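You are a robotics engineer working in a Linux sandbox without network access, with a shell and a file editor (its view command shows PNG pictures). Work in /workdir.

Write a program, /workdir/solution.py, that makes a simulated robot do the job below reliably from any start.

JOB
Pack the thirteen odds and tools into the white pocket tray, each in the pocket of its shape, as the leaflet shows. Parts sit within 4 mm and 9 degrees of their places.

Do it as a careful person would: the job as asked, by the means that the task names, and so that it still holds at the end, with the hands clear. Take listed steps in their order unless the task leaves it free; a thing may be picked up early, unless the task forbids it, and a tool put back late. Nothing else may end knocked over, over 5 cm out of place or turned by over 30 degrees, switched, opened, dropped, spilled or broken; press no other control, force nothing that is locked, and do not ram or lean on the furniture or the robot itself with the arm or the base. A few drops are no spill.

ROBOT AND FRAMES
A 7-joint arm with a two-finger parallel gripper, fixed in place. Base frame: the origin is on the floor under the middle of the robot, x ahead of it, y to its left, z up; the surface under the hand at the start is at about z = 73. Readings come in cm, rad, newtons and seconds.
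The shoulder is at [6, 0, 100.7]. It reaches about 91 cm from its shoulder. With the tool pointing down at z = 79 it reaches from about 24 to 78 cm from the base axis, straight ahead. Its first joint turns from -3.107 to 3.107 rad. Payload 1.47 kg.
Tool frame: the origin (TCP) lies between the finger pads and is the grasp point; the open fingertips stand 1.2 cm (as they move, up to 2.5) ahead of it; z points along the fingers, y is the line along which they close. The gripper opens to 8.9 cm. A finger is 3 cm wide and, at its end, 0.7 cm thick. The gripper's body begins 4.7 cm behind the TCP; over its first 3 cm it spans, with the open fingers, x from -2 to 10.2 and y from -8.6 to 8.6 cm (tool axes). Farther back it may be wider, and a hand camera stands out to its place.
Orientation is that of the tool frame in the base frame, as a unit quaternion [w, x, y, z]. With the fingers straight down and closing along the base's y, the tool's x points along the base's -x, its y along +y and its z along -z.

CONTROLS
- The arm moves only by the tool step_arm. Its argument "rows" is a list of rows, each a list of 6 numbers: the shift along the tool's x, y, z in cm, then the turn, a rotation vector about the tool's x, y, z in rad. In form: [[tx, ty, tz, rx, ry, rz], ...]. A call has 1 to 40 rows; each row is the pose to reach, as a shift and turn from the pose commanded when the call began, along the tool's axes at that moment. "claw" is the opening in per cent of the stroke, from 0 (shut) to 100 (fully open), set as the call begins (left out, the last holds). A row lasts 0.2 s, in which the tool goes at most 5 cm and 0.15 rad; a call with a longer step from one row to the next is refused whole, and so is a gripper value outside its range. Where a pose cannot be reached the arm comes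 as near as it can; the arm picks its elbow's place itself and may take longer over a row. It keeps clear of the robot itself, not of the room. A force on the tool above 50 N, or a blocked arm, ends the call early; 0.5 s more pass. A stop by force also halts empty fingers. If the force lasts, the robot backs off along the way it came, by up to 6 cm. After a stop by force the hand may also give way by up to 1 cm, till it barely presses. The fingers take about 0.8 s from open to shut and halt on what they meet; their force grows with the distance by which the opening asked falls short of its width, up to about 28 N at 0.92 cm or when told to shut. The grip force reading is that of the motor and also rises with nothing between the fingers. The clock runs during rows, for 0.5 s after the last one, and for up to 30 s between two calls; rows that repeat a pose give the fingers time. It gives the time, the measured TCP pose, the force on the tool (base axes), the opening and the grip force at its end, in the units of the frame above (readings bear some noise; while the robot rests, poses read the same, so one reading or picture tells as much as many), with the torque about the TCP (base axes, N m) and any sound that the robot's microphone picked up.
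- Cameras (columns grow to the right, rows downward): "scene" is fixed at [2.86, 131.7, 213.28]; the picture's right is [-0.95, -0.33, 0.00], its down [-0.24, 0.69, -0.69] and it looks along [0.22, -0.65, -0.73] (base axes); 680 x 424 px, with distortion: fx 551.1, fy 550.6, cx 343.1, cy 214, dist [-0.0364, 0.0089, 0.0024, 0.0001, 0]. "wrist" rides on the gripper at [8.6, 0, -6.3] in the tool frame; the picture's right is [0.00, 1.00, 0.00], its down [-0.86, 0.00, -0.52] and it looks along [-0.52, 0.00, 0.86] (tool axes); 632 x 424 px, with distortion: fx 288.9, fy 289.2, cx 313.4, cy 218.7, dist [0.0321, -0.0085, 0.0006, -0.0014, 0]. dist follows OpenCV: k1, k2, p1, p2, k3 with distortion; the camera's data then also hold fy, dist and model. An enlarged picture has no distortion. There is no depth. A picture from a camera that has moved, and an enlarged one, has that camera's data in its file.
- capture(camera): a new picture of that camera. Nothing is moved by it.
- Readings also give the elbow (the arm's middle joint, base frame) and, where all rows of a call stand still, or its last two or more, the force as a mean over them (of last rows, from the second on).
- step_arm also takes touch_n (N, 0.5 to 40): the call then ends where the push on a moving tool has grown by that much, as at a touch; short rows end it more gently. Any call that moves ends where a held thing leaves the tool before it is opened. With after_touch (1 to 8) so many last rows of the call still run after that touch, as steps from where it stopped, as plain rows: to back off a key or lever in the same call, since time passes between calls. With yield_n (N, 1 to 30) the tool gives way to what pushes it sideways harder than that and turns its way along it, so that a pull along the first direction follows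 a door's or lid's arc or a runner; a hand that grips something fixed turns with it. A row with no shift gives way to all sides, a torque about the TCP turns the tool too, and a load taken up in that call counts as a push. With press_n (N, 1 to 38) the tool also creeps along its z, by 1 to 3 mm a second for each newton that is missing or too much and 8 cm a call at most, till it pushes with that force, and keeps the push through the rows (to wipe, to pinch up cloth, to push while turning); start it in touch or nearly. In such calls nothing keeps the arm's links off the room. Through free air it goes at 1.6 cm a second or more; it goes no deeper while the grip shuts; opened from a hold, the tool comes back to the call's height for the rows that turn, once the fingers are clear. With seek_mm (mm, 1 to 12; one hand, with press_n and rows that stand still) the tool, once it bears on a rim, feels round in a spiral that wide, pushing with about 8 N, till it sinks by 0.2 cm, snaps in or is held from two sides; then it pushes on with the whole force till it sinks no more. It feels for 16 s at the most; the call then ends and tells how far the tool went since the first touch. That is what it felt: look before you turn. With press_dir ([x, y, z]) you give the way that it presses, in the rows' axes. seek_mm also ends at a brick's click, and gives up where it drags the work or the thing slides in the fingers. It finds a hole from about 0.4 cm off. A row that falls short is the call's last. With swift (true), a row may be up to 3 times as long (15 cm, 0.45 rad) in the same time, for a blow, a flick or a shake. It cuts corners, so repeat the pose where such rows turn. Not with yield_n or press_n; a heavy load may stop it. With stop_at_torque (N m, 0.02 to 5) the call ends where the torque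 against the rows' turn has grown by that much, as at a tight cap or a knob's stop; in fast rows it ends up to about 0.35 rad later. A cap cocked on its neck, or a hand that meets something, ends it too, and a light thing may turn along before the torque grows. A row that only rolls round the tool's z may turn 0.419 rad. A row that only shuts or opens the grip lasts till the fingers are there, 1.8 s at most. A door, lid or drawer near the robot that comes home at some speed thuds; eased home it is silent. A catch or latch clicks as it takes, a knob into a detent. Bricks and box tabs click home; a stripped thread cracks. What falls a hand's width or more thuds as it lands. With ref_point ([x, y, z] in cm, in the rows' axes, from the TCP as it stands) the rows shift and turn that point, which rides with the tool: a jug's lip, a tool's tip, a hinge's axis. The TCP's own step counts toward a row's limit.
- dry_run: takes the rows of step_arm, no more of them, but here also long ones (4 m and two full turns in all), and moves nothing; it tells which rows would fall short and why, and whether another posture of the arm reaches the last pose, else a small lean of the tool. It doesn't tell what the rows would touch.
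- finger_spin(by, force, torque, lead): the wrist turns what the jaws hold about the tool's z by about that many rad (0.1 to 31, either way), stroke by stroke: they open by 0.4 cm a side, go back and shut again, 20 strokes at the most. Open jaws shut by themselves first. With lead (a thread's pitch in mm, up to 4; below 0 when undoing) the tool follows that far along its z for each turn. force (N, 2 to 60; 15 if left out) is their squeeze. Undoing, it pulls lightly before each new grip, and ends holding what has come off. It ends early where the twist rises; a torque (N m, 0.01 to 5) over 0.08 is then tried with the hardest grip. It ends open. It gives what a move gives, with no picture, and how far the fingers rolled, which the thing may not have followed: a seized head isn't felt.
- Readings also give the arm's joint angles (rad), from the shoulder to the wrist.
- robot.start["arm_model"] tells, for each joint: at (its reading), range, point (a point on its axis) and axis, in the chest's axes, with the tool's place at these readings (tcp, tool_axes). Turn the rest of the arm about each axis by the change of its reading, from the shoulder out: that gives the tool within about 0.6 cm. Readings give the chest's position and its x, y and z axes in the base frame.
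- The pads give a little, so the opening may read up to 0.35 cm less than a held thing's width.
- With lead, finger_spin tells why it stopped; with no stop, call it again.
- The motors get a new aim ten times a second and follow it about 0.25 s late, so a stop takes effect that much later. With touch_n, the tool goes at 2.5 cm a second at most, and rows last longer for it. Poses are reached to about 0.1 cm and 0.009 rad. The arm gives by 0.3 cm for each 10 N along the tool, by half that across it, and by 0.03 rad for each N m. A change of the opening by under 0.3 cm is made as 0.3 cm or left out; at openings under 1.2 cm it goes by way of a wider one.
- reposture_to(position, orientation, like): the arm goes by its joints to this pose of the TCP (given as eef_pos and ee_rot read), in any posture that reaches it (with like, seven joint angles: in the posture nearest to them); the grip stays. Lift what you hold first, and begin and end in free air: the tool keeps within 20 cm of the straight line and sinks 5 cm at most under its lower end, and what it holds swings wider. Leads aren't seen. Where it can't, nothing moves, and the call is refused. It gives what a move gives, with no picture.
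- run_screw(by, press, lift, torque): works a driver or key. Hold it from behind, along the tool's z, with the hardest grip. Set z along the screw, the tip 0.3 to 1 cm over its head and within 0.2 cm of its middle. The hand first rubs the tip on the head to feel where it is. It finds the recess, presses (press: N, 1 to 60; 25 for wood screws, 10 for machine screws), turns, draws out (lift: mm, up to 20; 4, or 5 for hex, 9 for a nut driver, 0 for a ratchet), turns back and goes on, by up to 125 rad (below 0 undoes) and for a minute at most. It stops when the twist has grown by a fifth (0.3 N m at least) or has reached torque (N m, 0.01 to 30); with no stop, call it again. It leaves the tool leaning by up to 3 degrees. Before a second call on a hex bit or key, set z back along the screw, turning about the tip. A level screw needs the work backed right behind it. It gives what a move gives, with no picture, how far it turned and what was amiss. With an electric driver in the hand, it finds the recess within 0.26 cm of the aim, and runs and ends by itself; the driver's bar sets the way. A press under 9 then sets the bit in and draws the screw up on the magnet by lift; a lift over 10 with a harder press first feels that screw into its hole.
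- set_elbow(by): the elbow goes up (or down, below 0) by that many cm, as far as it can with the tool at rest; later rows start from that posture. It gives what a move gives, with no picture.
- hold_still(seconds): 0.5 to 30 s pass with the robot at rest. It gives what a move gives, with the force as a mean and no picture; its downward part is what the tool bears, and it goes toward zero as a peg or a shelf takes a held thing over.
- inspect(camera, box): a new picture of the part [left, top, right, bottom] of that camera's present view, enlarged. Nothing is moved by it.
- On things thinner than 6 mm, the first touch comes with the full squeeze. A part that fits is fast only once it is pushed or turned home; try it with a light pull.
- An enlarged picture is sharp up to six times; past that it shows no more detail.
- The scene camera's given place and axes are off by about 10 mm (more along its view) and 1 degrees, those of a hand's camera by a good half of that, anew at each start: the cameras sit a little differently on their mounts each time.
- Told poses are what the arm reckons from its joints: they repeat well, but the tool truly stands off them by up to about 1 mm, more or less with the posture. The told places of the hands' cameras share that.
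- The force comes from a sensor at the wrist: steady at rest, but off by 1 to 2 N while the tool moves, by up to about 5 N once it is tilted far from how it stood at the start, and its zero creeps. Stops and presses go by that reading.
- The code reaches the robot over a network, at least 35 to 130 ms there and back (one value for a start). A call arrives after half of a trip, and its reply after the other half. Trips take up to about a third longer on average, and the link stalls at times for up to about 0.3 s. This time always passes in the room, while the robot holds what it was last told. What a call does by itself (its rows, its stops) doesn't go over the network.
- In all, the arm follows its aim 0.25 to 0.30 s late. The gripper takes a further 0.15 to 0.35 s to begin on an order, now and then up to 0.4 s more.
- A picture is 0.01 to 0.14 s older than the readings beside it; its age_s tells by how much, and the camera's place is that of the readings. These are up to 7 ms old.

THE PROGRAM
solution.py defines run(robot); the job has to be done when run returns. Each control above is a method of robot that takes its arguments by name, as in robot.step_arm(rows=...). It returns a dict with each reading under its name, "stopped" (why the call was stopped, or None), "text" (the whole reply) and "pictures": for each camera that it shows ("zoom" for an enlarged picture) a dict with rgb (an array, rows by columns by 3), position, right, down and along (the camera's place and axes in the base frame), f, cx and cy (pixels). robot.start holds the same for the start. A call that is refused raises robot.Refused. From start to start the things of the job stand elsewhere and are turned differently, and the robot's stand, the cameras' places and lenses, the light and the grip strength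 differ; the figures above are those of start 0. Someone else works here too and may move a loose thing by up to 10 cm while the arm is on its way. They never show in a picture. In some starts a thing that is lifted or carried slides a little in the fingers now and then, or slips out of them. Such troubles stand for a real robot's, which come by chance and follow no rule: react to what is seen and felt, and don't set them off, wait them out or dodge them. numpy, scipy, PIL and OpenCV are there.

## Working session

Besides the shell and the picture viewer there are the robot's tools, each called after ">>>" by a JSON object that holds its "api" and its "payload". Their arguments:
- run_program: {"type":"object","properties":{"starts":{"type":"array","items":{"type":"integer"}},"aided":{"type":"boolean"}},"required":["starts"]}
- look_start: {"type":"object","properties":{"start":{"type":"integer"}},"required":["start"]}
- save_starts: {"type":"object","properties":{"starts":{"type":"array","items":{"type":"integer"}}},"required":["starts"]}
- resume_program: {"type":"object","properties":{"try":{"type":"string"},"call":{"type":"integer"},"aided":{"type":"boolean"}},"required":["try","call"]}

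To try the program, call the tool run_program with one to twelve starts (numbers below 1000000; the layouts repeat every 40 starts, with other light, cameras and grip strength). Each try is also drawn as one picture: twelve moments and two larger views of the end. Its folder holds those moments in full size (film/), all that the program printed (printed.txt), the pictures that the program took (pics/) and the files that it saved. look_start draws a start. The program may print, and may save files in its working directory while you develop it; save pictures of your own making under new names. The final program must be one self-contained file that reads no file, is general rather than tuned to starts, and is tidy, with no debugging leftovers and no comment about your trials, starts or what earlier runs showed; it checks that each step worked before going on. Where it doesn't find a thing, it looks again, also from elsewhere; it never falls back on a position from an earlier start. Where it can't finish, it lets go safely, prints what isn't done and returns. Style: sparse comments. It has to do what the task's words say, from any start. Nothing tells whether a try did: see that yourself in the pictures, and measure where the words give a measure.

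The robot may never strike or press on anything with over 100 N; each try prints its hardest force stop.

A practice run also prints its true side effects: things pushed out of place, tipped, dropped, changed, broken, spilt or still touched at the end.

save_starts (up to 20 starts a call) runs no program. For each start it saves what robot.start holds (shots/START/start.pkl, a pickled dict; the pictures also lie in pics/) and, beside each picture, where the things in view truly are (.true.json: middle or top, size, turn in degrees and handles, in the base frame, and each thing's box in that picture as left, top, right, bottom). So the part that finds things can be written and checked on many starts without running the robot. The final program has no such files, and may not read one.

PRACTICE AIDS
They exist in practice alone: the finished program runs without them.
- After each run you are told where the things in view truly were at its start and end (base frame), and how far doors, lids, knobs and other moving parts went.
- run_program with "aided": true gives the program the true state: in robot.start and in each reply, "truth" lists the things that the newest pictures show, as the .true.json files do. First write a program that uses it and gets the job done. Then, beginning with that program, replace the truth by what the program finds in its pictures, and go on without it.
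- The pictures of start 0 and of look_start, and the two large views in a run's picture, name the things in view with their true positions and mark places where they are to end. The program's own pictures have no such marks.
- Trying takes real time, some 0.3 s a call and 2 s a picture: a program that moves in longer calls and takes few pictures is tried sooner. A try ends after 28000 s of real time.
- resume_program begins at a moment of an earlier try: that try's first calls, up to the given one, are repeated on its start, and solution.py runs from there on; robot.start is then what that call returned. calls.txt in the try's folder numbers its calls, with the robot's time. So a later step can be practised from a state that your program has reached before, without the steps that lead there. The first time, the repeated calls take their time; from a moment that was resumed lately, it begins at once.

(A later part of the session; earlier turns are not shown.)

```bash
cd /workdir && cat src/a_geom.py src/b_models.py src/c_vision.py
```

```text
"""Packs thirteen odds and tools into the pocket tray, in the leaflet's order. Lengths are in cm."""
import itertools

import cv2
import numpy as np
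from scipy.ndimage import maximum_filter
from scipy.spatial import ConvexHull
from scipy.spatial.transform import Rotation

PI = np.pi
UP = np.array([0.0, 0.0, 1.0])


# ---------------------------------------------------------------- geometry

def pose(shift=(0, 0, 0), turn=(0, 0, 0)):
    T = np.eye(4)
    T[:3, :3] = Rotation.from_rotvec(np.array(turn, float)).as_matrix()
    T[:3, 3] = shift
    return T


def frame(x, y, z, origin):
    T = np.eye(4)
    u, _, v = np.linalg.svd(np.column_stack([x, y, z]))
    T[:3, :3] = u @ v
    T[:3, 3] = origin
    return T


def inv(T):
    out = np.eye(4)
    out[:3, :3] = T[:3, :3].T
    out[:3, 3] = -T[:3, :3].T @ T[:3, 3]
    return out


def apply(T, points):
    return np.asarray(points) @ T[:3, :3].T + T[:3, 3]


def shifted(T, by):
    out = T.copy()
    out[:3, 3] += by
    return out


def turn_of(T):
    return Rotation.from_matrix(T[:3, :3]).as_rotvec()


def unit(v):
    return v / np.maximum(np.linalg.norm(v, axis=-1, keepdims=True), 1e-12)


def wrap(angle, period=2 * PI):
    return (angle + period / 2) % period - period / 2


def heading(v):
    return np.arctan2(v[1], v[0])


def box(x0, x1, y0, y1, z0, z1, bevel=0.0):
    """Corner points of a box, its edges rounded by bevel."""
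    signs = np.array(list(itertools.product((-1, 1), repeat=3)))
    low, high = np.array([x0, y0, z0]), np.array([x1, y1, z1])
    inner = (low + high) / 2 + signs * ((high - low) / 2 - bevel)
    if not bevel:
        return inner
    fan = unit(np.array(list(itertools.product((0.0, 1.0), repeat=3))[1:]))
    return (inner[:, None] + bevel * signs[:, None] * fan).reshape(-1, 3)


def lathe(profile, at=(0, 0), sides=32):
    """Points of an upright turned shape; profile lists (height, radius)."""
    a = np.arange(sides) * 2 * PI / sides
    grow = 1 + (PI / sides) ** 2 / 3
    return np.vstack([np.column_stack([at[0] + r * grow * np.cos(a), at[1] + r * grow * np.sin(a), np.full(sides, h)])
                      for h, r in profile])


def rod(profile, height, sides=24):
    """The same, lying along x at this height."""
    return lathe(profile, (0, height), sides)[:, [2, 0, 1]]


class Shape:
    """A union of convex solids, each given as (colour, points)."""

    def __init__(self, solids):
        self.colours = [c for c, _ in solids]
        self.points = np.vstack([p for _, p in solids])
        planes, edges, triangles, self.first = [], [], [], []
        n_points = n_planes = 0
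        for k, (_, points) in enumerate(solids):
            hull = ConvexHull(points)
            own, face = np.unique(np.round(hull.equations, 5) + 0.0, axis=0, return_inverse=True)
            face = face.ravel() + n_planes
            for t, (corners, beside) in enumerate(zip(hull.simplices + n_points, hull.neighbors)):
                triangles.append([*corners, face[t], k])
                edges += [[corners[(j + 1) % 3], corners[(j + 2) % 3], face[t], face[o], k]
                          for j, o in enumerate(beside) if face[t] < face[o]]
            planes.append(own)
            self.first.append(n_planes)
            n_points += len(points)
            n_planes += len(own)
        self.planes, self.edges, self.triangles = np.vstack(planes), np.array(edges), np.array(triangles)
        self.sharp = (self.planes[self.edges[:, 2], :3] * self.planes[self.edges[:, 3], :3]).sum(1) < 0.85
        self.low, self.high = self.points.min(0), self.points.max(0)
        self.middle = (self.low + self.high) / 2
        self.radius = np.linalg.norm(self.points - self.middle, axis=1).max()

    def distance(self, points):
        """A lower bound of each point's distance to the shape, below 0 inside."""
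        height = points @ self.planes[:, :3].T + self.planes[:, 3]
        return np.maximum.reduceat(height, self.first, axis=1).min(1)

    def cast(self, origin, rays, grow=0.0):
        """Where each ray first meets the shape, in ray lengths (inf if nowhere), and which solid."""
        height = (self.planes[:, :3] @ origin + self.planes[:, 3] - grow).astype(np.float32)
        rate = (rays @ self.planes[:, :3].T).astype(np.float32)
        rate[rate == 0] = 1e-9
        t = -height / rate
        enter = np.maximum.reduceat(np.where(rate < 0, t, 0), self.first, axis=1)
        leave = np.minimum.reduceat(np.where(rate > 0, t, np.inf), self.first, axis=1)
        enter[enter >= leave] = np.inf
        return enter.min(1), enter.argmin(1)

    def skin(self, count):
        """Evenly spread surface points, with their normals and solids."""
        a, b, c = (self.points[self.triangles[:, i]] for i in range(3))
        area = np.cumsum(np.linalg.norm(np.cross(b - a, c - a), axis=1))
        i = np.arange(count) + 0.5
        t = np.searchsorted(area, i / count * area[-1])
        u, v = np.sqrt(i * 0.7548776662 % 1)[:, None], (i * 0.5698402910 % 1)[:, None]
        points = a[t] * (1 - u) + u * (b[t] * (1 - v) + c[t] * v)
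        normals = self.planes[self.triangles[t, 3], :3]
        free = self.distance(points + 0.03 * normals) > 0
        return points[free], normals[free], self.triangles[t[free], 4]

    def outline(self, eye, focal, count):
        """Visible points where the colour changes: place, direction across, colours behind and ahead."""
        facing = self.planes[:, :3] @ eye + self.planes[:, 3] > 0
        one, two = facing[self.edges[:, 2]], facing[self.edges[:, 3]]
        edges = self.edges[(one != two) | (one & self.sharp)]
        a, b = self.points[edges[:, 0]], self.points[edges[:, 1]]
        length = np.linalg.norm(unit(b - eye) - unit(a - eye), axis=1) * focal + 1e-9
        end = np.cumsum(length)
        count = int(np.clip(end[-1] / 1.5, 8, count))
        s = (np.arange(count) + 0.5) / count * end[-1]
        k = np.searchsorted(end, s)
        along = (end[k] - s) / length[k]
        points = b[k] + (a[k] - b[k]) * along[:, None]
        rays = points - eye
        across = unit(np.cross(rays, b[k] - a[k]))
        aside = across * np.maximum(1.2 * np.linalg.norm(rays, axis=1, keepdims=True) / focal, 0.04)
        seen = self.cast(eye, rays, -0.004)[0] > 1
        t, solid = self.cast(eye, np.vstack([rays - aside, rays + aside]))
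        solid = np.where(np.isfinite(t), solid, -1).reshape(2, -1)
        colour = np.array([COLOURS.index(c) for c in self.colours] + [-1])[solid]
        keep = seen & (colour[0] != colour[1]) & (solid == edges[k, 4]).any(0)
        self.source = edges[k[keep], :2], along[keep]
        return points[keep], across[keep], colour[:, keep]


# ---------------------------------------------------------------- the tray

TRAY_TOP = 2.2


def rectangle(x, y, length, width):
    return np.array([(-1, -1), (1, -1), (1, 1), (-1, 1)]) * (length / 2, width / 2) + (x, y)


def circle(x, y, diameter):
    return lathe([(0, diameter / 2)], (x, y), 40)[:, :2]


def stepped(y, x0, x1, x2, first, second):
    side = np.array([(x0, -first), (x1, -first), (x1, -second), (x2, -second)]) * (1, 0.5)
    return np.vstack([side, side[::-1] * (1, -1)]) + (0, y)


class Tray:
    """The edges of the tray's top face; its frame lies on the table, x along the rows."""

    middle = np.array([0, 0, TRAY_TOP])
    rings = [rectangle(0, 0, 30, 21)[::-1],
             stepped(-8.2, -13.625, -5.375, 1.625, 2.65, 1.05), rectangle(9.5, -8.2, 5.85, 2.65),
             rectangle(-7.5, -4, 12.25, 2.25), stepped(-4, 0.375, 6.475, 13.625, 1.85, 2.85),
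             circle(-10.8, 1.2, 5.45), circle(-3.5, 1.2, 4.25), rectangle(4, 1.2, 5.05, 3.85),
             rectangle(11.2, 1.2, 4.25, 3.25), rectangle(-11, 7.4, 4.45, 2.45), rectangle(-5.2, 7.4, 1.95, 2.85),
             circle(0, 7.4, 2.75), circle(5.2, 7.4, 2.75), circle(11.2, 7.4, 3.45)]

    def __init__(self):
        points, across = [], []
        for k, ring in enumerate(self.rings):
            for a, b in zip(ring, np.roll(ring, -1, 0)):
                length = np.linalg.norm(b - a)
                count = 1 if len(ring) > 8 else int(length / (0.4 if k else 0.9))
                for t in (np.arange(count) + 1) / (count + 1):
                    points.append([*(a + t * (b - a)), TRAY_TOP])
                    across.append([(b - a)[1] / length, (a - b)[0] / length, 0])
        self.points, self.across = np.array(points), np.array(across)

    def outline(self, *_):
        return self.points, self.across, None


TRAY = Tray()


# ---------------------------------------------------------------- pictures

class View:
    """One picture and its camera. fix is the camera's true pose in the frame that the robot reports."""

    def __init__(self, picture, fix=None):
        self.rgb = np.ascontiguousarray(picture["rgb"][..., :3])
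        self.smooth = cv2.GaussianBlur(self.rgb.astype(np.float32), (0, 0), 0.7)
        self.size = np.array(self.rgb.shape[1::-1])
        self.f = float(picture["f"])
        self.focal = np.array([self.f, picture.get("fy", self.f)])
        self.centre = np.array([picture["cx"], picture["cy"]])
        self.dist = np.array(picture.get("dist", np.zeros(5)), float)
        self.told = frame(picture["right"], picture["down"], picture["along"], picture["position"])
        self.pose = self.told if fix is None else self.told @ fix
        self.blind = np.zeros(self.rgb.shape[:2], np.uint8)
        self.odds_cache = {}

    @property
    def eye(self):
        return self.pose[:3, 3]

    def project(self, points):
        local = (np.asarray(points) - self.eye) @ self.pose[:3, :3]
        depth = np.maximum(local[..., 2], 0.5)
        x, y = np.clip(local[..., 0] / depth, -9, 9), np.clip(local[..., 1] / depth, -9, 9)
        if self.dist.any():
            k1, k2, p1, p2, k3 = self.dist
            r = np.minimum(x * x + y * y, 2.5)
            gain = 1 + r * (k1 + r * (k2 + r * k3))
            x, y = (x * gain + 2 * p1 * x * y + p2 * (r + 2 * x * x), y * gain + p1 * (r + 2 * y * y) + 2 * p2 * x * y)
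        return np.stack([x, y], -1) * self.focal + self.centre

    def on_level(self, pixels, z):
        """Where these pixels' rays meet the level z."""
        flat = (np.array(pixels, float).reshape(-1, 1, 2) - self.centre) / self.focal
        flat = cv2.undistortPoints(flat, np.eye(3), self.dist).reshape(-1, 2)
        rays = np.column_stack([flat, np.ones(len(flat))]) @ self.pose[:3, :3].T
        return self.eye + rays * ((z - self.eye[2]) / np.minimum(rays[:, 2], -0.05))[:, None]

    def pick(self, image, uv):
        col = np.clip(uv[..., 0] + 0.5, 0, self.size[0] - 1).astype(int)
        row = np.clip(uv[..., 1] + 0.5, 0, self.size[1] - 1).astype(int)
        return image[row, col]

    def sees(self, uv):
        return ((uv > 2) & (uv < self.size - 3)).all(-1) & (self.pick(self.blind, uv) == 0)

    def sample(self, uv, image=None):
        uv = uv.astype(np.float32)
        return cv2.remap(self.smooth if image is None else image, uv[..., 0], uv[..., 1], cv2.INTER_LINEAR,
                         borderMode=cv2.BORDER_REPLICATE)

    def cover(self, mask, points):
        hull = cv2.convexHull(np.clip(self.project(points), -3000, 3000).astype(np.int32))
        cv2.fillConvexPoly(mask, hull, 1)

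    def odds(self, colour):
        """Per pixel, the log odds that it shows this colour rather than just anything in the picture."""
        if not self.odds_cache:
            cells = colour_cell(self.smooth)
            common = np.bincount(cells[self.blind == 0], minlength=PALETTE.shape[1]).astype(np.float32)
            common = blur_cells(common / max(common.sum(), 1))
            self.odds_cache.update(cells=cells, common=common + 0.05 / len(common))
        if colour not in self.odds_cache:
            table = np.clip(np.log(PALETTE[colour] / self.odds_cache["common"] + 1e-9), -3, 3)
            self.odds_cache[colour] = table.astype(np.float32)[self.odds_cache["cells"]]
        return self.odds_cache[colour]


def hidden(eye, points, things, grow=0.1):
    """Which points lie behind one of these (shape, pose) pairs."""
    out = np.zeros(len(points), bool)
    rays = points - eye
    for shape, T in things:
        to_middle = apply(T, shape.middle) - eye
        near = np.linalg.norm(np.cross(unit(rays), to_middle), axis=1) < shape.radius + grow
        if near.any():
            out[near] |= shape.cast(apply(inv(T), eye), rays[near] @ T[:3, :3], grow)[0] < 1
    return out


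def find_edges(view, uv, normal, reach, colours=None):
    """Looks along each normal for an edge: between the given colours, or else from dark to bright."""
    s = np.arange(-np.ceil(reach) - 2, np.ceil(reach) + 2.1, 0.5)
    line = uv[:, None] + s[:, None] * normal[:, None]
    rgb = view.sample(line)
    step = rgb[:, 4:] - rgb[:, :-4]
    level = (rgb[:, 4:] + rgb[:, :-4]).mean(2) / 2
    size = np.maximum(step.min(2), 0) * 1.7 if colours is None else np.linalg.norm(step, axis=2)
    strength = size / np.sqrt(level + 30) * 11
    worth = np.log(np.minimum(strength, 70) + 1e-3) - 0.5 * (s[2:-2] / (0.7 * reach)) ** 2
    fits = np.zeros_like(size)
    if colours is None:
        bright = rgb.min(2)
        fits = -6 * np.maximum(0, 0.9 - bright[:, 4:] / (bright[:, len(s) // 2:].max(1, keepdims=True) + 1))
    else:
        for own, sign in ((0, -1), (1, 1)):
            for colour in set(colours[own]) - {-1}:
                rows = colours[own] == colour
                inner, outer = (view.pick(view.odds(colour), line[rows, 2:-2] + k * sign * normal[rows, None])
                                for k in (2.0, -2.5))
                fits[rows] += 0.35 * np.minimum(inner, 1) + 0.25 * np.clip(inner - outer, -2, 3)
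    worth += fits
    worth[:, 1:-1][(size[:, 1:-1] < size[:, 2:]) | (size[:, 1:-1] < size[:, :-2])] = -99
    k = worth[:, 1:-1].argmax(1) + 1
    i = np.arange(len(k))
    a, b, c = size[i, k - 1], size[i, k], size[i, k + 1]
    offset = s[k + 2] + 0.25 * np.clip((a - c) / np.minimum(a - 2 * b + c, -1e-6), -1, 1)
    found = uv + offset[:, None] * normal
    weight = np.clip((strength[i, k] - 7) / 18, 0, 1) * np.clip(1 + fits[i, k], 0, 1) * (worth[i, k] > -50)
    return found, weight * view.sees(found)


class Fit:
    """A pose, the share of its visible outline that the picture bears out, and how well the pose is pinned down."""

    def __init__(self, T, support=0.0, seen=0, stiffness=None):
        self.T, self.support, self.seen, self.stiffness = T, support, seen, stiffness


def fit_pose(view, model, T, spread, reach, things=(), axes=np.eye(3), prior=None):
    """Moves a model onto the picture's edges. spread: expected shifts and turns along axes, about prior."""
    prior = T if prior is None else prior
    pivot = apply(prior, model.middle)
    base = frame(*axes.T, pivot)
    change = inv(base) @ T @ inv(prior) @ base
    x = np.r_[change[:3, 3], turn_of(change)]
    firm = np.diag(1 / np.array(spread, float) ** 2)
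    scale = view.f / np.linalg.norm(pivot - view.eye)
    least = max(1.6, 0.035 * scale)
    reach = max(reach * scale, least)
    steps = list(np.geomspace(reach, least, 2 + int(np.log(reach / least) / 0.4))) + [least]

    def placed(x):
        return base @ pose(x[:3], x[3:]) @ inv(base) @ prior

    for reach in steps:
        T = placed(x)
        local, across, colours = model.outline(apply(inv(T), view.eye), view.f, 420)
        points = apply(T, local)
        uv = view.project(points)
        keep = view.sees(uv)
        keep[keep] = ~hidden(view.eye, points[keep], things)
        if keep.sum() < 8:
            return Fit(T)
        local, points, uv, across = local[keep], points[keep], uv[keep], across[keep] @ T[:3, :3].T
        normal = unit(view.project(points + 0.02 * across) - uv)
        if colours is None:
            along = unit(view.project(points + 0.02 * np.cross(across, T[:3, 2])) - uv)
            normal = unit(normal - along * (normal * along).sum(1, keepdims=True))
        found, trust = find_edges(view, uv, normal, reach, None if colours is None else colours[:, keep])

        def misses(x):
            return ((view.project(apply(placed(x), local)) - found) * normal).sum(1)

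        miss = misses(x)
        slope = np.column_stack([(misses(x + d) - miss) / 1e-4 for d in np.eye(6) * 1e-4])
        noise = max(0.5, 0.02 * scale) * max(1.0, np.sqrt(len(miss) / 60))
        step = np.zeros(6)
        for _ in range(4):
            weight = trust / (1 + ((miss + slope @ step) / (0.35 * reach)) ** 2) ** 2 / noise ** 2
            stiffness = slope.T @ (slope * weight[:, None])
            step = -np.linalg.solve(stiffness + firm, slope.T @ (weight * miss) + firm @ x)
        x = x + step
    close = np.exp(-0.5 * (misses(x) / (0.55 * least)) ** 2)
    return Fit(placed(x), float((np.minimum(1, 2 * trust) * close).mean()), len(local), stiffness)


def ground_plan(view, z, low, high, per_cm):
    """The picture as seen from above on the level z, and where it is valid; rows go with y."""
    x, y = np.meshgrid(np.arange(low[0], high[0], 1 / per_cm), np.arange(low[1], high[1], 1 / per_cm))
    uv = view.project(np.dstack([x, y, np.full_like(x, z)]))
    return view.sample(uv), view.sees(uv)


def find_tray(view, table, things=()):
    """Matches the pattern of pockets over all turns, then fits the best few matches to the edges."""
    per_cm, low = 2.0, np.array([-5.0, -75.0])
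    rgb, valid = ground_plan(view, table + TRAY_TOP, low, (100, 85), per_cm)
    grey = np.log(rgb.min(2) + 25)
    detail = np.clip(grey - cv2.GaussianBlur(grey, (0, 0), 4), -0.25, 0.25) * valid
    half = 42
    power = np.sqrt(cv2.GaussianBlur(detail ** 2, (0, 0), 16)) + 0.03
    matches = []
    for yaw in np.arange(0, 2 * PI, PI / 45):
        pattern = np.full((2 * half + 1,) * 2, 0.35, np.float32)
        for i, ring in enumerate(TRAY.rings):
            corners = (ring @ pose(turn=(0, 0, yaw))[:2, :2].T * per_cm + half) * 16
            cv2.fillPoly(pattern, [corners.round().astype(np.int32)], 0.55 if i else 1.0, shift=4)
        pattern -= cv2.GaussianBlur(pattern, (0, 0), 4)
        score = cv2.filter2D(detail, -1, pattern, borderType=cv2.BORDER_CONSTANT) / power
        row, col = np.unravel_index(score.argmax(), score.shape)
        matches.append((score[row, col], yaw, low + np.array([col, row]) / per_cm))
    matches.sort(key=lambda m: -m[0])
    fits = [fit_pose(view, TRAY, pose((*at, table), (0, 0, yaw)), (2, 2, 1.5, 0.02, 0.02, 0.1), 0.9, things)
            for _, yaw, at in matches[:4]]
    return max(fits, key=lambda fit: fit.support * min(1.0, fit.seen / 200))
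```

```bash
cd /workdir && cat src/d_arm.py dev/models.py dev/fitdims.py dev/collect.py
```

```text
# ---------------------------------------------------------------- the arm

SHOULDER = np.array([6.0, 0.0, 100.7])
STROKE = 8.9
CAMERA_PITCH = 0.544


def tip_depth(opening):
    """How far the fingertips stand ahead of the TCP."""
    return np.sqrt(5.5 ** 2 - ((opening - 1.8) / 2) ** 2) - 2.97


def finger_hulls(opening):
    """Convex pieces of both fingers in the tool frame, a little oversize."""
    tip, gap = tip_depth(opening), opening / 2
    plate = box(-1.65, 1.65, gap - 0.12, gap + 0.85, tip - 1.6, tip + 0.12)
    shank = box(-1.7, 1.7, gap - 0.12, gap + 1.25, tip - 5.0, tip - 1.0)
    knuckle = np.vstack([box(-1.9, 1.9, gap + 0.3, gap + 2.0, tip - 5.5, tip - 3.5),
                         box(-1.9, 1.9, gap + 0.3, gap + 4.6, tip - 7.0, tip - 5.2)])
    return [piece * (1, side, 1) for piece in (plate, shank, knuckle) for side in (1, -1)]


def to_polar(T):
    """A tool pose as bearing, radius and height about the first joint, its lean, and its twist (0: camera outward)."""
    offset = T[:3, 3] - SHOULDER
    bearing = heading(offset)
    local = pose(turn=(0, 0, -bearing)) @ T
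    axis = np.cross(-UP, local[:3, 2])
    lean = unit(axis) * np.arctan2(np.linalg.norm(axis), -local[2, 2])
    twist = heading((pose(turn=-lean) @ local)[:3, 0])
    return np.array([bearing, np.hypot(*offset[:2]), T[2, 3], lean[0], lean[1], twist])


def from_polar(polar):
    bearing, radius, z, lean_x, lean_y, twist = polar
    return (pose((*SHOULDER[:2], z), (0, 0, bearing)) @ pose((radius, 0, 0), (lean_x, lean_y, 0))
            @ pose(turn=(0, 0, twist)) @ pose(turn=(PI, 0, 0)))


def between(a, b, step, turn):
    """Poses after a up to b, both polar, so that the wrist never passes its stop."""
    length = np.linalg.norm([(b[0] - a[0]) * max(a[1], b[1]), b[1] - a[1], b[2] - a[2]])
    angle = np.hypot(abs(b[0] - a[0] + b[5] - a[5]) + 0.3 * abs(b[0] - a[0]), np.linalg.norm(b[3:5] - a[3:5]))
    count = int(max(1, np.ceil(length / step), np.ceil(angle / turn)))
    return [from_polar(a + (b - a) * (i + 1) / count) for i in range(count)]


def straight(A, B, step, turn=0.1):
    change = turn_of(inv(A) @ B)
    shift = B[:3, 3] - A[:3, 3]
    count = int(max(1, np.ceil(np.linalg.norm(shift) / step), np.ceil(np.linalg.norm(change) / turn)))
    return [shifted(A @ pose(turn=change * t), shift * t) for t in (np.arange(count) + 1) / count]


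class Arm:
    def __init__(self, robot):
        self.robot = robot
        self.note(robot.start)
        self.aim = self.tool

    def note(self, reply):
        w, x, y, z = reply["ee_rot"]
        self.tool = pose(reply["eef_pos"], Rotation.from_quat([x, y, z, w]).as_rotvec())
        self.opening = float(np.clip(reply["opening"], 0, STROKE))
        self.reply = reply

    def polar(self):
        polar = to_polar(self.aim)
        last_joint = self.reply["joint angles"][6]
        if abs(polar[5]) > 2.4 and abs(last_joint) > 2:
            polar[5] = wrap(polar[5] + last_joint) - last_joint
        return polar

    def rows(self, poses):
        steps = [inv(self.aim) @ T for T in poses]
        return [[float(v) for v in (*step[:3, 3], *turn_of(step))] for step in steps]

    def follow(self, poses, opening=None, settle=1, **options):
        """Runs through these poses; False if the arm stopped or fell short."""
        poses = list(poses) + [poses[-1]] * settle
        if opening is not None:
            options["claw"] = float(np.clip(100 * opening / STROKE, 0, 100))
        for i in range(0, len(poses), 40):
            batch = poses[i:i + 40]
            self.note(self.robot.step_arm(rows=self.rows(batch), **options))
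            options.pop("claw", None)
            miss = inv(batch[-1]) @ self.tool
            if self.reply["stopped"] or np.linalg.norm(miss[:3, 3]) > 0.4 or np.linalg.norm(turn_of(miss)) > 0.04:
                self.aim = self.tool
                return False
            self.aim = batch[-1]
        return True

    def line(self, T, step=2.0, **options):
        return self.follow(straight(self.aim, T, step), **options)

    def swing(self, corners, step=3.5, **options):
        """Goes through polar corner poses."""
        corners = [self.polar()] + list(corners)
        return self.follow([T for a, b in zip(corners, corners[1:]) for T in between(a, b, step, 0.13)], **options)

    def grip(self, opening):
        self.note(self.robot.step_arm(rows=[[0.0] * 6] * 3, claw=float(np.clip(100 * opening / STROKE, 0, 100))))

    def can_follow(self, poses):
        keep = np.unique(np.linspace(0, len(poses) - 1, 40).round().astype(int))
        try:
            reply = self.robot.dry_run(rows=self.rows([poses[i] for i in keep]))
        except self.robot.Refused:
            return False
        return "row" not in str(reply.get("would fall short", ""))

    def raise_elbow(self):
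        self.note(self.robot.set_elbow(by=20))
import sys; sys.path.insert(0,'src')
import a_geom
from a_geom import *
a_geom.COLOURS=COLOURS='green steel black red white blue brick orange yellow iron wine gold teal copper navy can'.split()
def cyl(r,z0,z1,c=0,at=(0,0),n=32): return lathe([(z0,r),(z1-c,r),(z1,r-c)] if c else [(z0,r),(z1,r)],at,n)
def cbox(l,w,z0,z1,b=0): return box(-l/2,l/2,-w/2,w/2,z0,z1,b)
M={
'screwdriver':(dict(r=1.2,x0=-7.5,c0=.4,r0=.9,x1=.5,c1=1.0,r1=.7,s=.25,t=6.5,e=7.5),lambda r,x0,c0,r0,x1,c1,r1,s,t,e:[('green',rod([(x0,r0),(x0+c0,r),(x1-c1,r),(x1,r1)],1.2)),('steel',rod([(x1,s),(t,s),(e,.06)],1.2,12))]),
'brush':(dict(x0=-6.4,w=1.6,h0=.15,h=1.65,x1=-.3,x2=.7,w1=2.6,h1=1.8,x3=3.3,w2=2.6,h2=1.8,x4=6.3,w3=2.4,h3=1.7),lambda x0,w,h0,h,x1,x2,w1,h1,x3,w2,h2,x4,w3,h3:[('red',box(x0,x1+.5,-w/2,w/2,1.8-h,h,.3)),('red',box(x1,x2+.3,-w1/2,w1/2,1.8-h1,h1,.25)),('steel',box(x2,x3,-w2/2-.01,w2/2+.01,1.79-h2,h2+.01,.05)),('black',box(x3,x4,-w3/2,w3/2,1.8-h3,h3))]),
'marker':(dict(r=.94,x0=-6,c=.2,b0=-5.5,b1=-4.6,rb=.96,x1=2.4,rc=.96,x2=6,c2=.2),lambda r,x0,c,b0,b1,rb,x1,rc,x2,c2:[('white',rod([(x0,r-c),(x0+c,r),(x1,r)],.95)),('blue',rod([(b0,rb),(b1,rb)],.95)),('blue',rod([(x1,rc),(x2-c2,rc),(x2,rc-c2)],.95))]),
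'holder':(dict(l=5.6,w=2.4,h=2.4,a=3.2,b=1.2),lambda l,w,h,a,b:[('white',cbox(l,w,0,h,.12)),('brick',cbox(a,b,h-.1,h+.02))]),
'timer':(dict(r=2.6,h=2.4,c=.15,f=2.25,k=.75,kh=3.1),lambda r,h,c,f,k,kh:[('orange',cyl(r,0,h,c)),('white',cyl(f,h-.1,h+.02)),('black',cyl(k,h+.02,kh,.08,n=24))]),
'buzzer':(dict(r=2.0,h=1.9,c=.2,f=1.6,fh=2.0),lambda r,h,c,f,fh:[('black',cyl(r,0,h,c)),('steel',cyl(f,h,fh))]),
'charger':(dict(l=4.8,w=3.6,h=2.8,bv=.25,a=1.3,b=.6,ta=1.0,t0=-.2,t1=.02),lambda l,w,h,bv,a,b,ta,t0,t1:[('white',cbox(l,w,0,h,bv)),('black',cbox(a,b,h-.1,h+.01)),('blue',box(-ta/2,ta/2,t0,t1,h-.1,h+.02))]),
'transformer':(dict(l=4.0,w=3.0,h=3.2,a=2.4,b=2.9,yh=3.6,bv=.3),lambda l,w,h,a,b,yh,bv:[('iron',cbox(l,w,0,h)),('yellow',cbox(a,b,h-.6,yh,bv))]),
'bottle':(dict(l=4.2,w=2.2,h=5.0,bv=.25,r=.75,k=6.8),lambda l,w,h,bv,r,k:[('wine',cbox(l,w,0,h,bv)),('gold',cyl(r,h,k,.08,n=24))]),
'battery':(dict(l=2.6,w=1.7,m=3.2,h=4.5,x=.65,r1=.42,r2=.3,k=4.8),lambda l,w,m,h,x,r1,r2,k:[('teal',cbox(l-.02,w-.02,0,m+.3,.12)),('copper',cbox(l,w,m-.06,h,.12)),('steel',cyl(r1,h,k,at=(x,0),n=6)),('steel',cyl(r2,h,k,at=(-x,0),n=16))]),
'capacitor':(dict(r=1.25,h=3.9,c=.12,f=.95),lambda r,h,c,f:[('navy',cyl(r,0,h,c)),('steel',cyl(f,h-.1,h+.02))]),
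'motor':(dict(r=1.6,b=.7,h=3.8,c=.15,g=.4,g0=4.5,g1=5.3),lambda r,b,h,c,g,g0,g1:[('black',cyl(r,0,b)),('can',cyl(r,b,h,c)),('can',cyl(.15,h,g0,n=8)),('gold',cyl(g,g0,g1,.05,n=12))]),
}
import sys,pickle; sys.path.insert(0,'dev')
from models import *
np.set_printoptions(suppress=True,linewidth=200)
V=pickle.load(open('dev/views0.pkl','rb')); he=pickle.load(open('dev/he0.pkl','rb'))
def cam(v): return frame(v['right'],v['down'],v['along'],v['position'])@pose(he[:3],he[3:6])
def proj(v,P): return P[...,:2]/P[...,2:]*v['f']+[v['cx'],v['cy']]
def measure(v,sh,T,rng):
    P,A,C=sh.outline(inv(T)[:3,3],v['f'],700);src=sh.source
    uv=proj(v,apply(T,P));n=unit(proj(v,apply(T,P+.01*A))-uv)
    s=np.arange(-rng-3,rng+3.01,.5);Q=(uv[:,None]+s[None,:,None]*n[:,None]).astype(np.float32)
    I=cv2.remap(cv2.GaussianBlur(v['rgb'].astype(np.float32),(0,0),.8),Q[...,0],Q[...,1],cv2.INTER_LINEAR,borderMode=cv2.BORDER_REPLICATE)
    d=np.linalg.norm(I[:,4:]-I[:,:-4],axis=2);ss=s[2:-2]
    pk=(d[:,1:-1]>=d[:,2:])&(d[:,1:-1]>=d[:,:-2])
    k=(np.where(pk,np.minimum(d[:,1:-1],40),0)*np.exp(-.5*(ss[1:-1]/rng*1.5)**2)).argmax(1)+1;r=np.arange(len(k))
    a,b,c=d[r,k-1],d[r,k],d[r,k+1];off=ss[k]+.25*np.clip((a-c)/np.minimum(a-2*b+c,-1e-6),-1,1)
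    w=np.clip((b-8)/25,0,1)*np.where(P[:,2]<.12,.3,1)*(uv>2).all(1)*(uv<np.array(v['rgb'].shape[1::-1])-2).all(1)
    return src,uv+off[:,None]*n,n,w
out={};tiles=[]
for name in sys.argv[1:] or M:
    d0,fn=M[name];ks=list(d0);d=np.array([d0[k] for k in ks],float);dd=d.copy()
    vs=[v for v in V if v['name'].endswith(name)]
    vs=[v for i,v in enumerate(vs) if i==0 or np.linalg.norm(v['position']-vs[i-1]['position'])>1 or v['truth']!=vs[i-1]['truth']]
    Ts=[inv(cam(v))@pose([*v['truth']['centre'][:2],73],[0,0,np.radians(v['truth']['yaw'])]) for v in vs]
    X=np.zeros((len(vs),6))
    for it,rcm in enumerate([.3,.25,.2,.15,.15,.12,.1,.08,.06,.05,.05,.04,.04]):
        sh=Shape(fn(*d));pts=lambda d:np.vstack([p for _,p in fn(*d)])
        P0=pts(d);dP=[(pts(d+1e-4*e)-P0)/1e-4 for e in np.eye(len(d))]
        rows=[];rhs=[];allr=[]
        for j,v in enumerate(vs):
            T=Ts[j]@pose(X[j,:3],X[j,3:]);sc=v['f']/T[2,3]
            (e,t),q,n,w=measure(v,sh,T,max(2,rcm*sc))
            at=lambda P:P[e[:,1]]+(P[e[:,0]]-P[e[:,1]])*t[:,None]
            f=lambda T,P:((proj(v,apply(T,at(P)))-q)*n).sum(1)/sc
            r=f(T,P0);w=w/np.sqrt(1+(r/(rcm*.4))**2)/.05;allr.append(r[w>5])
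            J=np.zeros((len(r),len(d)+X.size))
            for i in range(len(d)): J[:,i]=(f(T,P0+1e-4*dP[i])-r)/1e-4
            for i in range(6):
                x=X[j]+1e-5*np.eye(6)[i];J[:,len(d)+6*j+i]=(f(Ts[j]@pose(x[:3],x[3:]),P0)-r)/1e-5
            rows.append(J*w[:,None]);rhs.append(r*w)
        pw=np.r_[np.full(len(d),1/.002 if it<2 else 1/.1),np.tile([1/.08,1/.08,1/.05,1/.003,1/.003,1/.01],len(vs))]
        st=np.linalg.lstsq(np.vstack(rows+[np.diag(pw)]),np.concatenate(rhs+[pw*np.r_[d-dd,X.ravel()]]),rcond=None)[0]
        d-=st[:len(d)];X-=st[len(d):].reshape(-1,6)
    print(name,{k:round(float(x),3) for k,x in zip(ks,d)},'res',np.median(abs(np.concatenate(allr))).round(4),'mean',X.mean(0)[:3].round(2),'sd',X.std(0)[:3].round(2))
    sh=Shape(fn(*d));out[name]=[(v,Ts[j]@pose(X[j,:3],X[j,3:])) for j,v in enumerate(vs)]
    for v,T in out[name][::max(1,len(vs)-1)][:2]:
        im=np.ascontiguousarray(v['rgb'][:,:,::-1]);uv=proj(v,apply(T,sh.outline(inv(T)[:3,3],v['f'],500)[0]))
        for p in uv: cv2.circle(im,tuple((p*16).astype(int)),12,(255,0,255),-1,cv2.LINE_AA,4)
        tiles.append(cv2.resize(im,(474,318),interpolation=cv2.INTER_AREA))
while len(tiles)%4: tiles.append(tiles[0]*0)
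cv2.imwrite('dev/a.jpg',np.vstack([np.hstack(tiles[i:i+4]) for i in range(0,len(tiles),4)]),[1,92])
if len(out)==12: pickle.dump(out,open('dev/fitted0.pkl','wb'))


def run(robot):
    import pickle
    arm=Arm(robot); out=[]
    def shot(name,box=None):
        r=robot.capture(camera='wrist') if box is None else robot.inspect(camera='wrist',box=box)
        p=dict(list(r['pictures'].values())[0]); p.update(name=name,tool=arm.tool,aim=arm.aim,open=arm.opening,q=arm.reply['joint angles'],truth=r.get('truth')); out.append(p)
        v=View(p)
        for h in finger_hulls(arm.opening): v.cover(v.blind,apply(arm.tool,h))
        return v
    fits=[find_tray(View(p),73) for p in robot.start['pictures'].values()]
    T=max(fits,key=lambda f:f.support*min(1,f.seen/200)).T
    c=to_polar(T)
    p=arm.polar(); p[2]=max(p[2],104); p[1]=min(p[1],45)
    ok=arm.swing([p,np.array([c[0],min(c[1],54)-4,105,0,-CAMERA_PITCH,0])],opening=0.6)
    arm.raise_elbow()
    v=shot('mid'); f=find_tray(v,73); T=f.T; c=to_polar(T)
    print(ok,[(round(f.support,2),f.seen) for f in fits+[f]],T[:3,3].round(1),np.round(arm.reply['joint angles'],2))
    for side in (1,-1):
        arm.swing([np.array([c[0]+side*0.55,50,105,0,-CAMERA_PITCH,0])],settle=2); shot('side')
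    for tw,z,lean in ((-2.3,88,0),(-1.2,92,0.3),(0,86,0),(1.2,92,0.3),(2.3,88,0)):
        A=from_polar([c[0],c[1]-2,z,0,0,tw])@pose(turn=(0,lean,0))
        ok=arm.swing([to_polar(A)],settle=2); shot('cal')
        if not ok: print('short',tw,arm.reply['text'])
    L=[t for t in arm.reply['truth'] if t['name']=='leaflet']
    if abs(robot.start['eef_pos'][0]-35.64)<.01:
        arm.swing([np.array([c[0],45,97,0,0,2.8])]); A=from_polar([0.26,55.5,92,0,-0.55,2.88]); arm.swing([to_polar(A)],opening=8.9,settle=4)
        v=shot('leaf'); uv=v.project(np.array([72.2,11.8,78.6]))
        for du,dv in ((0,0),(35,10)): shot('leaf',[int(uv[0]+du-53),int(uv[1]+dv-35),int(uv[0]+du+53),int(uv[1]+dv+36)])
    pickle.dump(out,open('views.pkl','wb'))
```

```bash
cd /workdir && cat dev/base.py && cat dev/trayba2.py && ls runs runs/008_start0 && cat shots/0/pics/*wrist.true.json | head -60
```

```text
import numpy as np, cv2, pickle
from scipy.spatial.transform import Rotation as Rot

def rot_of(r):
    w,x,y,z = r['ee_rot']
    return Rot.from_quat([x,y,z,w]).as_matrix()

def down(yaw, tilt=0.0):
    R0 = np.diag([-1.0,1,-1])
    return Rot.from_euler('z',yaw).as_matrix() @ Rot.from_euler('y',-tilt).as_matrix() @ R0

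class Arm:
    def __init__(s, robot):
        s.robot=robot; s.last=robot.start
        s.p=np.array(robot.start['eef_pos'],float); s.R=rot_of(robot.start)
    def go(s,p,R=None,step=4.0,**kw):
        R=s.R if R is None else R
        p=np.array(p,float)
        d=s.R.T@(p-s.p); w=Rot.from_matrix(s.R.T@R).as_rotvec()
        n=int(max(1,np.ceil(np.linalg.norm(d)/step),np.ceil(np.linalg.norm(w)/0.14)))
        rows=[list(np.r_[d,w]*(i+1)/n) for i in range(n)]
        r=s.robot.step_arm(rows=rows,**kw)
        s.last=r
        s.p=p; s.R=R
        if r['stopped']:
            s.p=np.array(r['eef_pos']); s.R=rot_of(r)
        return r
import pickle,cv2,numpy as np
from scipy.spatial.transform import Rotation as Rot
from scipy.optimize import least_squares
from scipy.ndimage import map_coordinates
V=[v for v in pickle.load(open('dev/views0.pkl','rb')) if v['name'] in('full','white pocket tray')]
V=V[:10]+V[16:]
def se3(x):
    T=np.eye(4);T[:3,:3]=Rot.from_rotvec(x[3:6]).as_matrix();T[:3,3]=x[:3];return T
def told(v):
    T=np.eye(4);R=np.c_[v['right'],v['down'],v['along']];u,_,w=np.linalg.svd(R);T[:3,:3]=u@w;T[:3,3]=v['position'];return T
def proj(v,Pc):
    x=Pc[:,:2]/Pc[:,2:]
    if 'dist' in v:
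        k1,k2,p1,p2,k3=v['dist'];r=(x**2).sum(1);a,b=x.T
        x=x*(1+k1*r+k2*r*r)[:,None]+np.c_[2*p1*a*b+p2*(r+2*a*a),p1*(r+2*b*b)+2*p2*a*b]
    return x*[v['f'],v.get('fy',v['f'])]+[v['cx'],v['cy']]
G={'outer':[-15.4,15.4,-10.9,10.9],'fuse':[6.74,12.78,-9.97,-7.25],'sd':[-14,-5.52,-9.97,-7.25],'shaft':[-5.52,1.7,-9.1,-8.1],'bh':[6.68,14.04,-5.72,-2.87],'bs':[.44,6.68,-5.25,-3.35],'marker':[-13.95,-1.35,-5.45,-3.15],'tr':[9.4,13.77,-.62,2.7],'ch':[1.64,6.8,-.9,3.0],'bat':[-6.1,-4.2,5.8,8.7],'bot':[-13.4,-8.84,6,8.5],'buz':[-3.47,1.1,2.19],'tim':[-10.96,1.1,2.78],'mot':[11.6,7.2,1.75],'c1':[5.5,7.2,1.42],'c2':[.18,7.2,1.42]}
G={k:(list(np.array(a)*([30/30.8]*2+[21/21.8]*2)) if len(a)==4 else list(np.array(a)*[30/30.8,21/21.8,.97])) for k,a in G.items()}
G['shaft']=[-5.35,1.65,-8.75,-7.75]
keys=list(G);g0=np.concatenate([G[k] for k in keys])
def pts(g):
    P=[];N=[];i=0
    for k in keys:
        n=len(G[k]);a=g[i:i+n];i+=n
        if n==3:
            t=np.linspace(0,2*np.pi,24,endpoint=False);d=np.c_[np.cos(t),np.sin(t)];P.append(a[:2]+a[2]*d);N.append(d)
        else:
            sg=-1 if k=='outer' else 1
            m=24 if k=='outer' else 6
            t=np.linspace(.12,.88,m)
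            for side in range(4):
                if (k,side) in(('shaft',0),('bs',1)): continue
                tt=t
                if (k,side)==('sd',1): tt=np.array([.12,.18,.82,.88])
                if (k,side)==('bh',0): tt=np.array([.08,.92])
                if side<2: P.append(np.c_[tt*0+a[side],a[2]+tt*(a[3]-a[2])]);N.append(np.tile([sg*(2*side-1),0],(len(tt),1)))
                else: P.append(np.c_[a[0]+tt*(a[1]-a[0]),tt*0+a[side]]);N.append(np.tile([0,sg*(2*side-5)],(len(tt),1)))
    P=np.vstack(P);N=np.vstack(N);return np.c_[P,P[:,0]*0],np.c_[N,N[:,0]*0]
T0=se3([45.4,17.7,75.2,0,0,-np.pi/2])
def measure(v,Tc,g,rng):
    P,N=pts(g);Pc=P@Tc[:3,:3].T+Tc[:3,3];uv=proj(v,Pc)
    t=proj(v,Pc+.01*np.cross(N,[0,0,1])@Tc[:3,:3].T)-uv;o=proj(v,Pc+.01*N@Tc[:3,:3].T)-uv
    n=np.c_[-t[:,1],t[:,0]];n/=np.linalg.norm(n,axis=1)[:,None];n*=np.sign((n*o).sum(1))[:,None]
    s=np.arange(-rng-2,rng+2.01,.25);Q=uv[:,None]+s[None,:,None]*n[:,None]
    gray=cv2.GaussianBlur(v['rgb'].astype(np.float32).min(2),(0,0),.7)
    I=map_coordinates(gray,[Q[...,1],Q[...,0]],order=3,cval=np.nan,mode='constant',prefilter=True)
    d=(I[:,8:]-I[:,:-8]);d=np.nan_to_num(d);d[I[:,8:]<110]=0;k=d.argmax(1);ok=(d.max(1)>18)&(k>0)&(k<d.shape[1]-1)&(np.nanmin(I,1)>35)&np.isfinite(I).all(1)
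    k=np.clip(k,1,d.shape[1]-2);r=np.arange(len(k));a,b,c=d[r,k-1],d[r,k],d[r,k+1]
    off=s[k+4]+.25*.5*(a-c)/np.minimum(a-2*b+c,-1e-6)
    return np.where(ok)[0],(uv+off[:,None]*n)[ok],n[ok]
Ts=[np.linalg.inv(told(v))@T0 for v in V]
g=g0.copy()
def res(v,Tc,g,m):
    P,_=pts(g);i,q,n=m;return ((proj(v,P[i]@Tc[:3,:3].T+Tc[:3,3])-q)*n).sum(1)

for it,rng in enumerate([14,10,6,4,3]):
    M=[measure(v,T,g,rng*v['f']/289 if rng>3 else rng) for v,T in zip(V,Ts)]
    for j,v in enumerate(V):
        x=least_squares(lambda x:np.r_[res(v,Ts[j]@se3(x),g,M[j]),x*[1,1,1,50,50,50]*(1 if it<3 else .01)],np.zeros(6),loss='cauchy',f_scale=max(.3,rng/4)).x;Ts[j]=Ts[j]@se3(x)
Z=[j for j,v in enumerate(V) if 'dist' not in v]
ng=len(g)
def pose(x,k): return np.linalg.inv(told(V[Z[k]])@se3(x[:6]))@T0@se3(x[6:12])@se3(x[12+ng+6*k:18+ng+6*k])
x=np.r_[0,-.1,-1.3,0,-.006,-.003,-.2,.2,0,0,0,0,g,np.zeros(6*len(Z))]
def F(x,only=None):
    gg=x[12:12+ng]
    P,_=pts(gg)
    out=[]
    for k,j in enumerate(Z):
        Tc=pose(x,k);i,q,n=M[j];out.append(((proj(V[j],P[i]@Tc[:3,:3].T+Tc[:3,3])-q)*n).sum(1)/.3)
    return np.concatenate(out)
for it in range(14):
    if it in(5,8,11):
        g=x[12:12+ng]
        for k,j in enumerate(Z): M[j]=measure(V[j],pose(x,k),g,2.5)
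    r=F(x);w=1/np.sqrt(1+(r/(6 if it<3 else 1.5))**2)
    J=np.array([(F(x+1e-5*np.eye(len(x))[i])-r)/1e-5 for i in range(len(x))]).T
    pw=np.r_[np.zeros(12),np.full(ng,.5),np.tile([1/.05]*3+[1/.002]*3,len(Z))];px=np.r_[np.zeros(12),g0,np.zeros(6*len(Z))]
    C=np.zeros((3,len(x)));C[0,12:14]=1e3;C[1,14:16]=1e3;C[2,11]=1e4
    A=np.vstack([J*w[:,None],np.diag(pw),C[:2]]);b=np.r_[r*w,pw*(x-px),C[:2]@x]
    x=x-np.linalg.lstsq(A,b,rcond=None)[0]
g=x[12:12+ng];i=0
for k in keys:
    n=len(G[k]);a=g[i:i+n];i+=n
    print(k,a.round(3), '' if n==3 else ('centre',((a[0]+a[1])/2).round(3),((a[2]+a[3])/2).round(3),'size',(a[1]-a[0]).round(3),(a[3]-a[2]).round(3)))
np.set_printoptions(suppress=True)
print(x[:12].round(4),np.median(abs(r))*.3)
print(x[12+ng:].reshape(-1,6).round(4))
pickle.dump(x[:12],open('dev/he0.pkl','wb'))
runs:
002_start1
004_start0
005_start0
006_start0
007_start4
008_start0
008_start1
008_start16
008_start2
008_start23
008_start30
008_start33
008_start36
008_start39
008_start6
008_start7
008_start8

runs/008_start0:
calls.txt
film
film.png
pics
printed.txt
solution.py
views.pkl
{"time_s": 0.0, "things": [{"name": "white pocket tray", "centre": [45.4, 17.7, 74.1], "size": [30.8, 21.8, 2.2], "yaw": -90.0, "tilt": 0, "foot_top_z": [73.0, 75.2], "box": [218, 130, 509, 290]}, {"name": "green screwdriver", "centre": [34.0, 39.0, 74.2], "size": [15.0, 2.4, 2.4], "yaw": 176.0, "tilt": 0, "foot_top_z": [73.0, 75.4], "box": [522, 43, 614, 197]}, {"name": "short red brush", "centre": [49.8, -7.8, 73.9], "size": [12.8, 2.6, 1.8], "yaw": -21.0, "tilt": 0, "foot_top_z": [73.0, 74.8], "box": [144, 206, 173, 287]}, {"name": "blue marker", "centre": [60.4, 42.8, 74.0], "size": [12.0, 1.9, 1.9], "yaw": 89.0, "tilt": 0, "foot_top_z": [73.0, 75.0], "box": [470, 299, 559, 314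]}, {"name": "porcelain fuse holder", "centre": [35.5, -13.6, 74.2], "size": [5.6, 2.4, 2.4], "yaw": 106.0, "tilt": 0, "foot_top_z": [73.0, 75.4], "box": [27, 121, 103, 162]}, {"name": "orange timer", "centre": [31.1, -2.7, 74.5], "size": [5.2, 5.2, 3.1], "yaw": -97.0, "tilt": 0, "foot_top_z": [73.0, 76.1], "box": [125, 68, 190, 128]}, {"name": "round black buzzer", "centre": [64.4, -17.4, 74.0], "size": [4.0, 4.0, 2.1], "yaw": -176.0, "tilt": 0, "foot_top_z": [73.0, 75.1], "box": [106, 309, 140, 336]}, {"name": "white phone charger", "centre": [52.6, 42.8, 74.4], "size": [4.8, 3.6, 2.8], "yaw": -15.0, "tilt": 0, "foot_top_z": [73.0, 75.8], "box": [509, 247, 565, 290]}, {"name": "yellow transformer", "centre": [29.6, 6.3, 74.8], "size": [4.0, 3.0, 3.6], "yaw": -19.0, "tilt": 0, "foot_top_z": [73.0, 76.6], "box": [223, 53, 269, 112]}, {"name": "dark red scent bottle", "centre": [28.1, 34.1, 76.4], "size": [4.2, 2.2, 6.8], "yaw": 7.0, "tilt": 0, "foot_top_z": [73.0, 79.8], "box": [519, 34, 604, 95]}, {"name": "teal block battery", "centre": [38.8, 55.5, 75.4], "size": [2.6, 1.7, 4.8], "yaw": -29.0, "tilt": 0, "foot_top_z": [73.0, 77.8]}, {"name": "tall blue capacitor", "centre": [61.7, 30.8, 75.1], "size": [2.5, 2.5, 4.2], "yaw": 82.0, "tilt": 0, "foot_top_z": [73.0, 77.2]}, {"name": "tall blue capacitor", "centre": [61.9, 0.4, 75.1], "size": [2.5, 2.5, 4.2], "yaw": 2.0, "tilt": 0, "foot_top_z": [73.0, 77.2], "box": [220, 301, 244, 334]}, {"name": "round silver motor", "centre": [28.3, 48.6, 75.6], "size": [3.2, 3.2, 5.3], "yaw": 2.0, "tilt": 0, "foot_top_z": [73.0, 78.3]}]}
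```

View /workdir/start0/pics/000_scene.png

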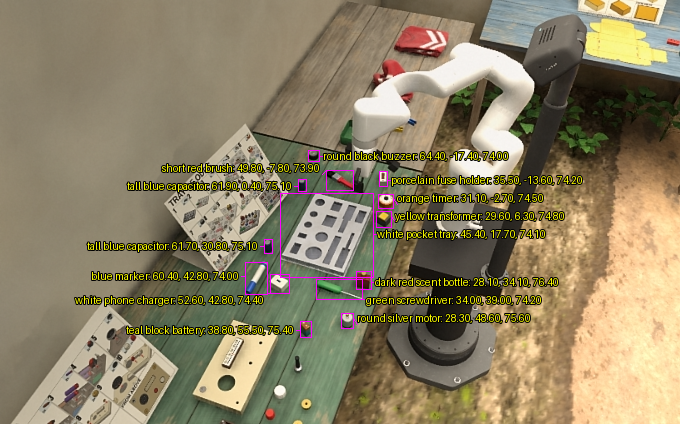

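```bash
cd /workdir && time python dev/fitdims.py
```

```text
screwdriver {'r': 1.25, 'x0': -7.567, 'c0': 0.33, 'r0': 0.901, 'x1': 0.435, 'c1': 0.79, 'r1': 0.694, 's': 0.109, 't': 6.59, 'e': 7.301} res 0.0087 mean [-0.02 -0.16  0.03] sd [0.07 0.05 0.02]
brush {'x0': -6.318, 'w': 1.571, 'h0': 0.15, 'h': 1.477, 'x1': -0.243, 'x2': 0.834, 'w1': 2.473, 'h1': 1.618, 'x3': 3.42, 'w2': 2.544, 'h2': 1.654, 'x4': 6.415, 'w3': 2.384, 'h3': 1.626} res 0.009 mean [ 0.05  0.15 -0.01] sd [0.07 0.04 0.04]
marker {'r': 0.946, 'x0': -5.93, 'c': 0.178, 'b0': -5.522, 'b1': -4.529, 'rb': 0.955, 'x1': 2.288, 'rc': 0.991, 'x2': 6.099, 'c2': 0.117} res 0.0061 mean [ 0.01 -0.09  0.01] sd [0.02 0.04 0.03]
holder {'l': 5.578, 'w': 2.386, 'h': 2.369, 'a': 3.199, 'b': 1.199} res 0.0039 mean [ 0.06 -0.17 -0.04] sd [0.06 0.05 0.04]
timer {'r': 2.582, 'h': 2.254, 'c': 0.307, 'f': 2.327, 'k': 0.788, 'kh': 2.854} res 0.0197 mean [-0.05  0.12 -0.01] sd [0.06 0.05 0.01]
buzzer {'r': 1.989, 'h': 1.995, 'c': 0.089, 'f': 1.664, 'fh': 2.154} res 0.007 mean [-0.14 -0.08  0.01] sd [0.02 0.01 0.02]
charger {'l': 4.803, 'w': 3.604, 'h': 2.811, 'bv': 0.299, 'a': 1.296, 'b': 0.607, 'ta': 1.017, 't0': -0.225, 't1': -0.026} res 0.0028 mean [0.07 0.13 0.04] sd [0.04 0.03 0.03]
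transformer {'l': 3.952, 'w': 2.932, 'h': 3.019, 'a': 2.593, 'b': 2.979, 'yh': 3.458, 'bv': 0.399} res 0.0063 mean [ 0.04  0.09 -0.01] sd [0.05 0.05 0.02]
bottle {'l': 4.138, 'w': 2.14, 'h': 4.969, 'bv': 0.251, 'r': 0.794, 'k': 6.749} res 0.0069 mean [ 0.09  0.04 -0.  ] sd [0.04 0.06 0.02]
battery {'l': 2.615, 'w': 1.574, 'm': 3.262, 'h': 4.566, 'x': 0.64, 'r1': 0.342, 'r2': 0.277, 'k': 4.841} res 0.0083 mean [0.09 0.09 0.01] sd [0.03 0.06 0.03]
capacitor {'r': 1.244, 'h': 4.156, 'c': 0.126, 'f': 0.928} res 0.0066 mean [0.08 0.02 0.01] sd [0.08 0.1  0.04]
motor {'r': 1.597, 'b': 0.762, 'h': 3.774, 'c': 0.132, 'g': 0.437, 'g0': 4.687, 'g1': 5.249} res 0.0058 mean [0.15 0.12 0.01] sd [0.04 0.07 0.02]
real	0m11.573s
user	0m20.408s
sys	0m1.481s
```

View /workdir/dev/a.jpg

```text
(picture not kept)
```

```bash
cd /workdir && cat > dev/mont.py <<'E'
import pickle,cv2,numpy as np
rows=[]
for s in (1,6,16,23,33,39):
    V=pickle.load(open(f'runs/008_start{s}/views.pkl','rb'))
    rows.append(np.hstack([cv2.resize(V[i]['rgb'][:,:,::-1],(474,318),interpolation=cv2.INTER_AREA) for i in (1,0,2,4)]))
    L=[t for v in V for t in v['truth'] if t['name']=='leaflet'][:1]; T=[t for t in V[0]['truth'] if 'tray' in t['name']][0]
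    print(s,T['centre'],T['yaw'],L)
cv2.imwrite('dev/a.jpg',np.vstack(rows),[1,88])
E
python dev/mont.py
```

```text
1 [58.4, -20.0, 74.1] -178.0 [{'name': 'leaflet', 'centre': [90.0, -12.9, 86.3], 'size': [42.0, 19.3, 26.5], 'yaw': -100.0, 'tilt': 0, 'foot_top_z': [73.0, 99.5]}]
6 [34.9, 38.1, 74.1] -48.0 []
16 [42.4, 32.0, 74.1] -124.0 [{'name': 'leaflet', 'centre': [71.2, 54.2, 86.3], 'size': [42.0, 19.3, 26.5], 'yaw': -51.0, 'tilt': 0, 'foot_top_z': [73.0, 99.5]}]
23 [52.8, 26.0, 74.1] -44.0 [{'name': 'leaflet', 'centre': [75.7, 49.3, 86.3], 'size': [42.0, 19.3, 26.5], 'yaw': -54.0, 'tilt': 0, 'foot_top_z': [73.0, 99.5]}]
33 [46.6, -4.4, 74.1] 7.0 [{'name': 'leaflet', 'centre': [79.7, -0.7, 86.3], 'size': [42.0, 19.3, 26.5], 'yaw': -86.0, 'tilt': 0, 'foot_top_z': [73.0, 99.5]}]
39 [54.1, 38.5, 74.1] -45.0 [{'name': 'leaflet', 'centre': [72.1, 69.3, 86.3], 'size': [42.0, 19.3, 26.5], 'yaw': -50.0, 'tilt': 0, 'foot_top_z': [73.0, 99.5]}]
```

View /workdir/dev/a.jpg

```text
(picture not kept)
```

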